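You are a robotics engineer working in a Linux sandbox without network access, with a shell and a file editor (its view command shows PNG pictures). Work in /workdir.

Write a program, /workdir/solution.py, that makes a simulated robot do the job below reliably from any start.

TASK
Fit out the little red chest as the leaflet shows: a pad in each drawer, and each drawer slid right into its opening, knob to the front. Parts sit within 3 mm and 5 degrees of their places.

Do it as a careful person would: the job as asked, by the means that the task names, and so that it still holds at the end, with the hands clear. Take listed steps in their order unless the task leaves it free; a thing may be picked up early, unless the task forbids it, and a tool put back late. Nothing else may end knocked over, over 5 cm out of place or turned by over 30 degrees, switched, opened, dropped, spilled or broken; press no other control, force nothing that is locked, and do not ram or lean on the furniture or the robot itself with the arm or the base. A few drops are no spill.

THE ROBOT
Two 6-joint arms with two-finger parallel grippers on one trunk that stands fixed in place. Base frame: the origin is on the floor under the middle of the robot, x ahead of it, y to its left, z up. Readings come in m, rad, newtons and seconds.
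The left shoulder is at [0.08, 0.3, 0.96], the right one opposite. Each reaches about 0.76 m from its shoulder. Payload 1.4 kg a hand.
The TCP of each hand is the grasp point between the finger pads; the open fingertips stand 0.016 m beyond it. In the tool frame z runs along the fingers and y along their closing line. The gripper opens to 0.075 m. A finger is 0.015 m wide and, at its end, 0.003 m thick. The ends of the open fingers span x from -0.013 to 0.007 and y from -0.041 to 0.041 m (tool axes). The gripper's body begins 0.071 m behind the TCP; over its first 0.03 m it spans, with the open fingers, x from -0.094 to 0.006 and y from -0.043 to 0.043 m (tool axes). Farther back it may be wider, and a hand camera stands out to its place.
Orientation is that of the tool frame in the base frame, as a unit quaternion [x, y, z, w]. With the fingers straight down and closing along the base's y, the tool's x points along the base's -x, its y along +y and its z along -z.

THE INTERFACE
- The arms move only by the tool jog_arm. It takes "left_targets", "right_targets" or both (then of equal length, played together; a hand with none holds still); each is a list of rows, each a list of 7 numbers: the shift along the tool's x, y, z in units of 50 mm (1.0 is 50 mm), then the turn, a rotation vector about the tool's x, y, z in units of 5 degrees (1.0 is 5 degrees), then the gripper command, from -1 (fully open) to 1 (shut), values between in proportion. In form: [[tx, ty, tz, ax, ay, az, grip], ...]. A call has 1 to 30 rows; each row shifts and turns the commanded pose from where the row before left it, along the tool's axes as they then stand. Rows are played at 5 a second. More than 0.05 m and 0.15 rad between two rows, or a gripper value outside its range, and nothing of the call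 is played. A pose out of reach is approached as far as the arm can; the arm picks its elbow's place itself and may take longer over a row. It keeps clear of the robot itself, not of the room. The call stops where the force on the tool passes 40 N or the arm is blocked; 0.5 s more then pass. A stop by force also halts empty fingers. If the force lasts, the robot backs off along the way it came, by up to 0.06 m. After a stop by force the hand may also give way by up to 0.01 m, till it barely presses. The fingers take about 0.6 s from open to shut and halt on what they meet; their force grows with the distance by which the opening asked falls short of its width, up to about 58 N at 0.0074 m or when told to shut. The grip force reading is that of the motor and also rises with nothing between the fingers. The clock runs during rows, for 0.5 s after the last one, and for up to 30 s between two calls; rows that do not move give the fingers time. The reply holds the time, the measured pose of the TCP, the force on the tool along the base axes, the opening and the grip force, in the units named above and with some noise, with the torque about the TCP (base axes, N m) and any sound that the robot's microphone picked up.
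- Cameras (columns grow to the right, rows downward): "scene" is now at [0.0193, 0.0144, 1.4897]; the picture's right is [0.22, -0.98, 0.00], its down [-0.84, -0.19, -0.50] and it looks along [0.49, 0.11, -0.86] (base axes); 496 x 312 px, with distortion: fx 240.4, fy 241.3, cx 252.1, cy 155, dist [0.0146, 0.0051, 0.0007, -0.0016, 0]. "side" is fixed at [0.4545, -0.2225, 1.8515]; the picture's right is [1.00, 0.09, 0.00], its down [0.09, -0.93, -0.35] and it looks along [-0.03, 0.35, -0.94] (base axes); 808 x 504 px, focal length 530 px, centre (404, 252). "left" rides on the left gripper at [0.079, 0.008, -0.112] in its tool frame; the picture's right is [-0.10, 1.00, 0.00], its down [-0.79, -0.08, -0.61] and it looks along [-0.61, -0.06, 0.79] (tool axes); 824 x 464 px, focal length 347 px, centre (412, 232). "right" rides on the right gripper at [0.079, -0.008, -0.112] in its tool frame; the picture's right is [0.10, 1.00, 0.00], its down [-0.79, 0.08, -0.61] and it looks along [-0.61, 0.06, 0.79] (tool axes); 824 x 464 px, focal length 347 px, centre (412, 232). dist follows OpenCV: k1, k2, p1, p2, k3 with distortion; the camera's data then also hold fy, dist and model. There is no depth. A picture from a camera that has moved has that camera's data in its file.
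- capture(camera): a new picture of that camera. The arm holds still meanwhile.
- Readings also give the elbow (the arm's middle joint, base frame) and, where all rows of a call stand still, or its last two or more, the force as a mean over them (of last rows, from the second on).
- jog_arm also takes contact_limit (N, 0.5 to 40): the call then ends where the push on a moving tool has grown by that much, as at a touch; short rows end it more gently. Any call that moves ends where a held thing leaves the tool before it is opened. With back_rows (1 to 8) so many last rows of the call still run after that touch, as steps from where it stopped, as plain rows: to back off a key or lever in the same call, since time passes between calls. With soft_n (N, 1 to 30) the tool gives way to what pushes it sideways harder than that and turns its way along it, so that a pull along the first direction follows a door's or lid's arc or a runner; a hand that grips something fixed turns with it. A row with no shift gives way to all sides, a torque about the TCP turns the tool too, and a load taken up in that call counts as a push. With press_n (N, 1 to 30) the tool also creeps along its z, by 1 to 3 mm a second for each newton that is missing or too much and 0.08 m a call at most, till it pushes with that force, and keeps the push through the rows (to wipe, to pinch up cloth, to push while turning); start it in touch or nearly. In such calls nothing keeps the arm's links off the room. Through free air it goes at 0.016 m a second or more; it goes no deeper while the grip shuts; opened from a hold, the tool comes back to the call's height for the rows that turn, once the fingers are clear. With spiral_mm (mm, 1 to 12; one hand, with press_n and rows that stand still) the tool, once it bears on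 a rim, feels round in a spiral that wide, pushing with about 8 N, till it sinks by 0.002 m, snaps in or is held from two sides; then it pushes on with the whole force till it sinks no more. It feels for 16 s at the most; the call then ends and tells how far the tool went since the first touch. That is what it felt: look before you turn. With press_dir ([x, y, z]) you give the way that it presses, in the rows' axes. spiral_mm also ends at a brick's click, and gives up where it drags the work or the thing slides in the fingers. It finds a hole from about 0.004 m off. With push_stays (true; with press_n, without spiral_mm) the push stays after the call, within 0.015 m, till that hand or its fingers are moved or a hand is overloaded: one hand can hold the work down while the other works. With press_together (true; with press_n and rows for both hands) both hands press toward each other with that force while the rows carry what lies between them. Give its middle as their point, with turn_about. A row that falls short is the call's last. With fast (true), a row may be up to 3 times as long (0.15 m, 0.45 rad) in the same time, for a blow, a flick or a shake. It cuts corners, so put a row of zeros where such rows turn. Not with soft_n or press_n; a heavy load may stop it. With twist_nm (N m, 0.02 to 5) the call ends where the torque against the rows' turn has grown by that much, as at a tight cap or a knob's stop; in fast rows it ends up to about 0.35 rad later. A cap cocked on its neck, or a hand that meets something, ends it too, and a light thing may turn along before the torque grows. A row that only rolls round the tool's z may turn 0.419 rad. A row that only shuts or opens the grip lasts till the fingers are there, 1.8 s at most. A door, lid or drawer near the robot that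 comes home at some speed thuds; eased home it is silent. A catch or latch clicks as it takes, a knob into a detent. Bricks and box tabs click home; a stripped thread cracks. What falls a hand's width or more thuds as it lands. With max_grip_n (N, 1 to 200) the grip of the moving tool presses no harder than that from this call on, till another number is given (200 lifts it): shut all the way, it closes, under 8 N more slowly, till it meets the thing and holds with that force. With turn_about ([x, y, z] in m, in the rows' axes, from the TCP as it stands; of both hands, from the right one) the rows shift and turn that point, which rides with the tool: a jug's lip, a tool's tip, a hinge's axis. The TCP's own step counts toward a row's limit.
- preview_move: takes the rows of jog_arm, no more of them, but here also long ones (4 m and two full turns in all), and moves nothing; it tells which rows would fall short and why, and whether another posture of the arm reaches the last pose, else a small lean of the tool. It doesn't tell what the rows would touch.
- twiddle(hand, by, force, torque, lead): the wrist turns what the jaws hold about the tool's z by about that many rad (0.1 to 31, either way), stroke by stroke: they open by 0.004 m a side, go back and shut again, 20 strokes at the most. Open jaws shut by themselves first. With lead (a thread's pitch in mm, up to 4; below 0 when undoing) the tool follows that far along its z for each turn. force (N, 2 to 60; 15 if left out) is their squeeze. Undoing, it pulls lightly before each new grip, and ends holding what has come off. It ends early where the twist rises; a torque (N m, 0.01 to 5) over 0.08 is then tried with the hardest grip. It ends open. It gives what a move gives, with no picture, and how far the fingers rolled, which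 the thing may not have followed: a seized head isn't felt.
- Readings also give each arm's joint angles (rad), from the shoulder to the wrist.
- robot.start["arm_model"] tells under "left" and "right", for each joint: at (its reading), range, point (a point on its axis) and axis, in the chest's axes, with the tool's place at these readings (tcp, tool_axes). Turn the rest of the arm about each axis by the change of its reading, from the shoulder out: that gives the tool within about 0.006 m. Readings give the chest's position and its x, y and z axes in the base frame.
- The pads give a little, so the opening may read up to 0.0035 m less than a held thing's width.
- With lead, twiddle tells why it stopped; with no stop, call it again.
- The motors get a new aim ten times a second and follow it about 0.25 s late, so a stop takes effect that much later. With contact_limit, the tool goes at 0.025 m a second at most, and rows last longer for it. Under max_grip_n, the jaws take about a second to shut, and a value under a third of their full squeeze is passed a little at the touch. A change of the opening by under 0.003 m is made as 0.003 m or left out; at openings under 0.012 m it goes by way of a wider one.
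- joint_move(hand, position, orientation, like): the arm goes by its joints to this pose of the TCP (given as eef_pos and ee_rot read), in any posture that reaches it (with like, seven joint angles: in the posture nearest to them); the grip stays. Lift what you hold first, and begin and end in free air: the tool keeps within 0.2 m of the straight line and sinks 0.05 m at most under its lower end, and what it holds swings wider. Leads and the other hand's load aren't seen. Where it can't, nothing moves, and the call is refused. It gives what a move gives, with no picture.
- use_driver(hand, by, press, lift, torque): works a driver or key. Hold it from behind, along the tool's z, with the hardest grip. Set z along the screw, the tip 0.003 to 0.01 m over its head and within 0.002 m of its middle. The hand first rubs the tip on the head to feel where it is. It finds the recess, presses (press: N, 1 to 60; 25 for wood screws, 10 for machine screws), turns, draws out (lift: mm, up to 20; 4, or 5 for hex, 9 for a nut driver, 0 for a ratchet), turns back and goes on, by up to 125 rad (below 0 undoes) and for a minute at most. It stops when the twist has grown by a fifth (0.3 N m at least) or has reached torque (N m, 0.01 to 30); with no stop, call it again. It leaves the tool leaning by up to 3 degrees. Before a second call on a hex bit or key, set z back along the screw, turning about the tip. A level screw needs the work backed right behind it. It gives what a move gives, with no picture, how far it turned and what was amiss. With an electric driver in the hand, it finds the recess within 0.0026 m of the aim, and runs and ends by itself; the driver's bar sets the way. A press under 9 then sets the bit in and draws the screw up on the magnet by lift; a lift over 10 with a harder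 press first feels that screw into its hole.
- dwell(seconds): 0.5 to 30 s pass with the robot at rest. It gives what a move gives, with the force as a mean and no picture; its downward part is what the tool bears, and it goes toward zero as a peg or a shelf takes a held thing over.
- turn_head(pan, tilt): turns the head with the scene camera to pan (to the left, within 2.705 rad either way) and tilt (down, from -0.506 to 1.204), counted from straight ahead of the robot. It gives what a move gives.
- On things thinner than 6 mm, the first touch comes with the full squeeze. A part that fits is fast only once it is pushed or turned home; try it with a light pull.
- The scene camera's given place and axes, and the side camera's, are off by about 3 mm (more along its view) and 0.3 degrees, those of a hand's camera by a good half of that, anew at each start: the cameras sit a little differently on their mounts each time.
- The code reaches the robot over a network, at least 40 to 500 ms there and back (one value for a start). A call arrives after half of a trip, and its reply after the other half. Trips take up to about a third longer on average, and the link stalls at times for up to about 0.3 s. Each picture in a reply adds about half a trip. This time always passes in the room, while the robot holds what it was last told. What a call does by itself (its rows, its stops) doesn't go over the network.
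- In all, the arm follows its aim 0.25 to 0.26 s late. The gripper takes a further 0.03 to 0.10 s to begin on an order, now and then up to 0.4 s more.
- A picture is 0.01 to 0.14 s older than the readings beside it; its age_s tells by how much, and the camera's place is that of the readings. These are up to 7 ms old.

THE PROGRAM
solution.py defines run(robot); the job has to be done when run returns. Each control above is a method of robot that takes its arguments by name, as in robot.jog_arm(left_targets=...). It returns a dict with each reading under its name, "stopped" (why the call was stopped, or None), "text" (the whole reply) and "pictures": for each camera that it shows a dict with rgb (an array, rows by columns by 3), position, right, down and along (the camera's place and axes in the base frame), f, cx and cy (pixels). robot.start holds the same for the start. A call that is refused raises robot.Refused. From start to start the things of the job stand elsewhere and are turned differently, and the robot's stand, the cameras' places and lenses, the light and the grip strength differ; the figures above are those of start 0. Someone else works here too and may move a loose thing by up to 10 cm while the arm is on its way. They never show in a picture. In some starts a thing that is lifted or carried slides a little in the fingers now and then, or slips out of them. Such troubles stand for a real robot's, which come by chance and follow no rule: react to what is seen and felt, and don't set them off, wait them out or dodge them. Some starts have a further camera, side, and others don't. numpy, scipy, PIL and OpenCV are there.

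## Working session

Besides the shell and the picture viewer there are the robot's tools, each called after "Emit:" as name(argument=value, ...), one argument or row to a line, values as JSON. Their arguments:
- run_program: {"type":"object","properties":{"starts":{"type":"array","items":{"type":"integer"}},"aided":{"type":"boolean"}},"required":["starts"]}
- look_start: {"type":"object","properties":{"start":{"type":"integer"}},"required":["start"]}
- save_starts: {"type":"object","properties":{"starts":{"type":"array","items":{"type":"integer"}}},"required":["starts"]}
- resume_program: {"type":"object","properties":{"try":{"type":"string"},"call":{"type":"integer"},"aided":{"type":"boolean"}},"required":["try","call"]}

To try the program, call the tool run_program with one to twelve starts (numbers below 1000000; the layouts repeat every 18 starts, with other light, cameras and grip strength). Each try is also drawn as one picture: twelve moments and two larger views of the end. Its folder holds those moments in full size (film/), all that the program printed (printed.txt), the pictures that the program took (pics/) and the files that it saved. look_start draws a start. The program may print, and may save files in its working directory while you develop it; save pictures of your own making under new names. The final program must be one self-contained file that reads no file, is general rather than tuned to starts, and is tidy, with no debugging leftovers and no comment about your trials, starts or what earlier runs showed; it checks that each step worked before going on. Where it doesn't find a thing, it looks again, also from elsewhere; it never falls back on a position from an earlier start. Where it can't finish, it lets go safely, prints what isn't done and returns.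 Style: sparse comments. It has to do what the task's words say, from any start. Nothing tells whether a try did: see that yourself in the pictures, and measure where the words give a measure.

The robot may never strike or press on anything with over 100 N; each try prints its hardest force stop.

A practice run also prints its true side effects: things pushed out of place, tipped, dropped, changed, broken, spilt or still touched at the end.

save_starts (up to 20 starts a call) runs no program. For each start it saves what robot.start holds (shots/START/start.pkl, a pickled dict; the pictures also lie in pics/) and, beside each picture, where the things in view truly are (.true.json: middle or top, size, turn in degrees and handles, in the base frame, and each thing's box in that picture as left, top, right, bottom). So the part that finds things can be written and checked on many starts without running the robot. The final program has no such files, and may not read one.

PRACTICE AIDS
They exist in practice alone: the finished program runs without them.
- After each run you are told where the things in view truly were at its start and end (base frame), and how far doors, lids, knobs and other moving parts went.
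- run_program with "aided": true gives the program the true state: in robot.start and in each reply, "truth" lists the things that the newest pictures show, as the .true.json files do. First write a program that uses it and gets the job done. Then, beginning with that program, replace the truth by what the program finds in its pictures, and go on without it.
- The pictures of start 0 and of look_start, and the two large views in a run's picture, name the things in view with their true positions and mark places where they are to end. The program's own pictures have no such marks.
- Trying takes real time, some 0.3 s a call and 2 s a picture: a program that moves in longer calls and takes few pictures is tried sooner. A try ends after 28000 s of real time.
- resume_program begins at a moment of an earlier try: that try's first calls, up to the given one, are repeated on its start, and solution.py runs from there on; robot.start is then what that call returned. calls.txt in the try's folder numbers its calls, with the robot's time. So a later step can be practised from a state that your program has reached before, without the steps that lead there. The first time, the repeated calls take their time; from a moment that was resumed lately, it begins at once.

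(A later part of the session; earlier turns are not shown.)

View /workdir/runs/041_start1023/film.png

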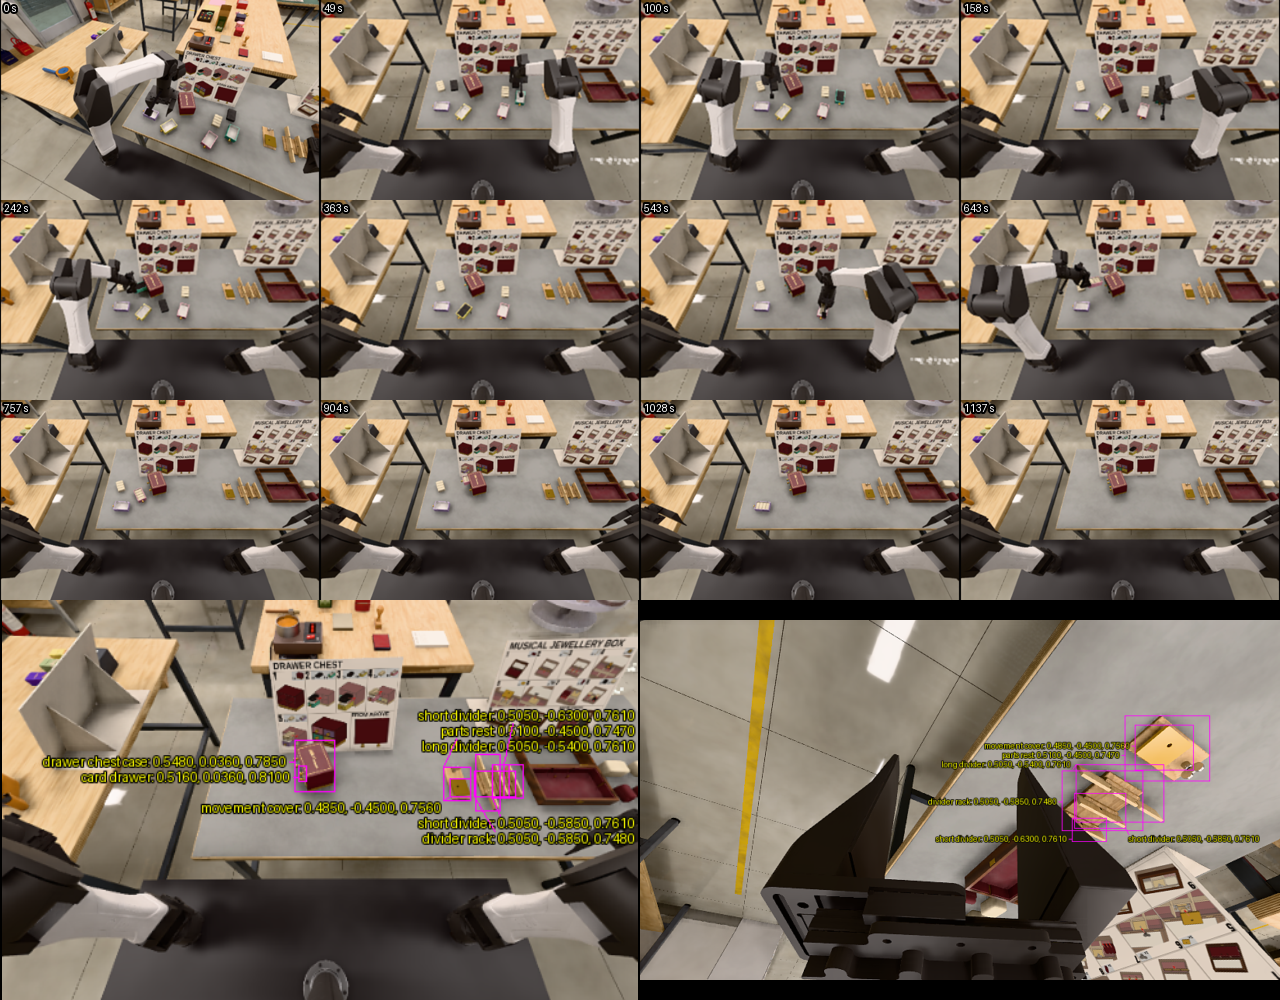

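```bash
cd /workdir; python - <<'P'
import cv2,numpy as np
n=[362,371,382,389,398,407,413,415,421,430,444,448]
t=[]
for i in n:
    im=cv2.resize(cv2.imread(f'runs/041_start1023/pics/{i:03d}_left.png'),(412,232),interpolation=cv2.INTER_AREA)
    cv2.putText(im,str(i),(4,14),0,0.5,(0,255,255),1); t.append(im)
cv2.imwrite('/tmp/slip.png',np.vstack([np.hstack(t[i:i+3]) for i in range(0,12,3)]))
P
```

```text
(no output)
```

View /tmp/slip.png

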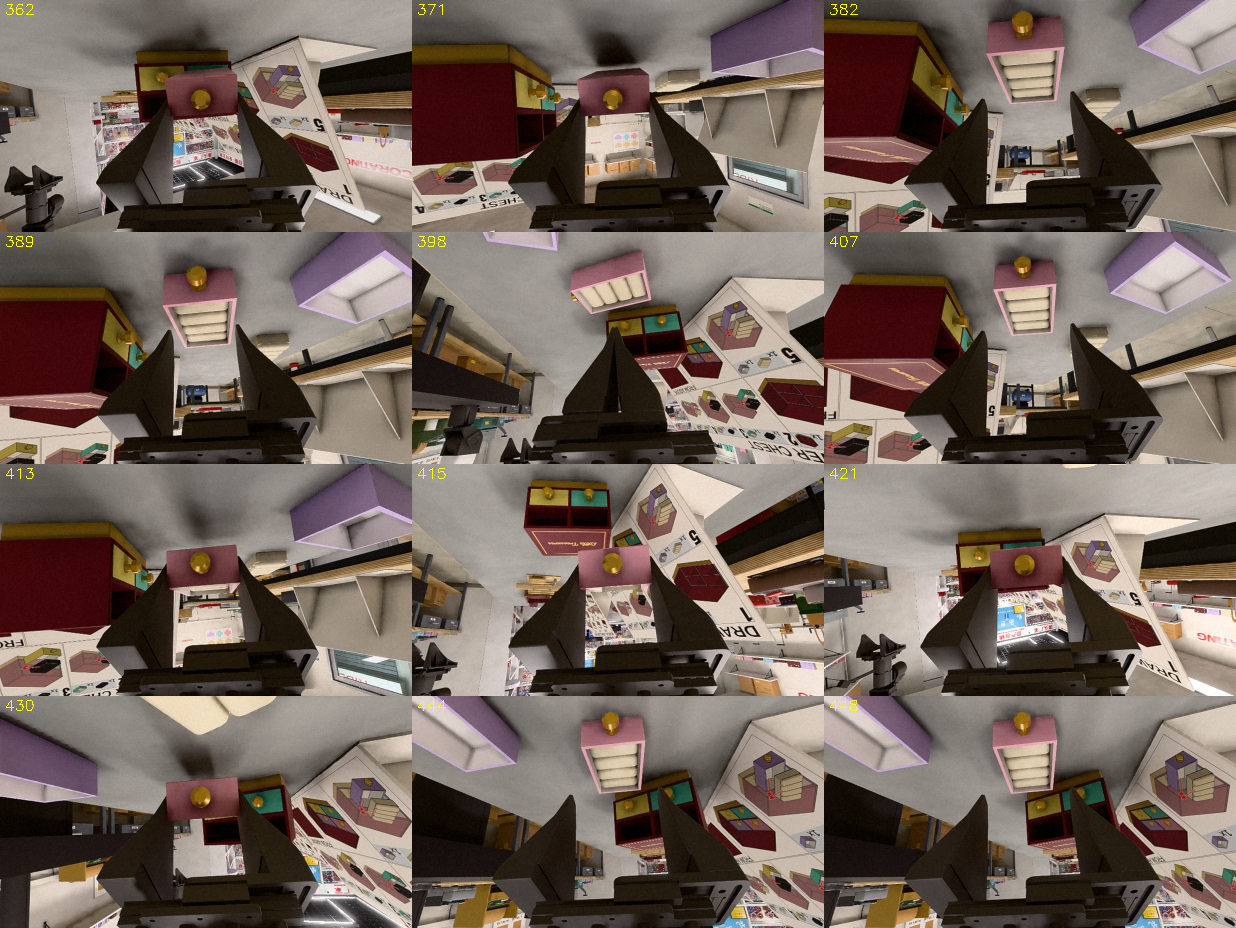

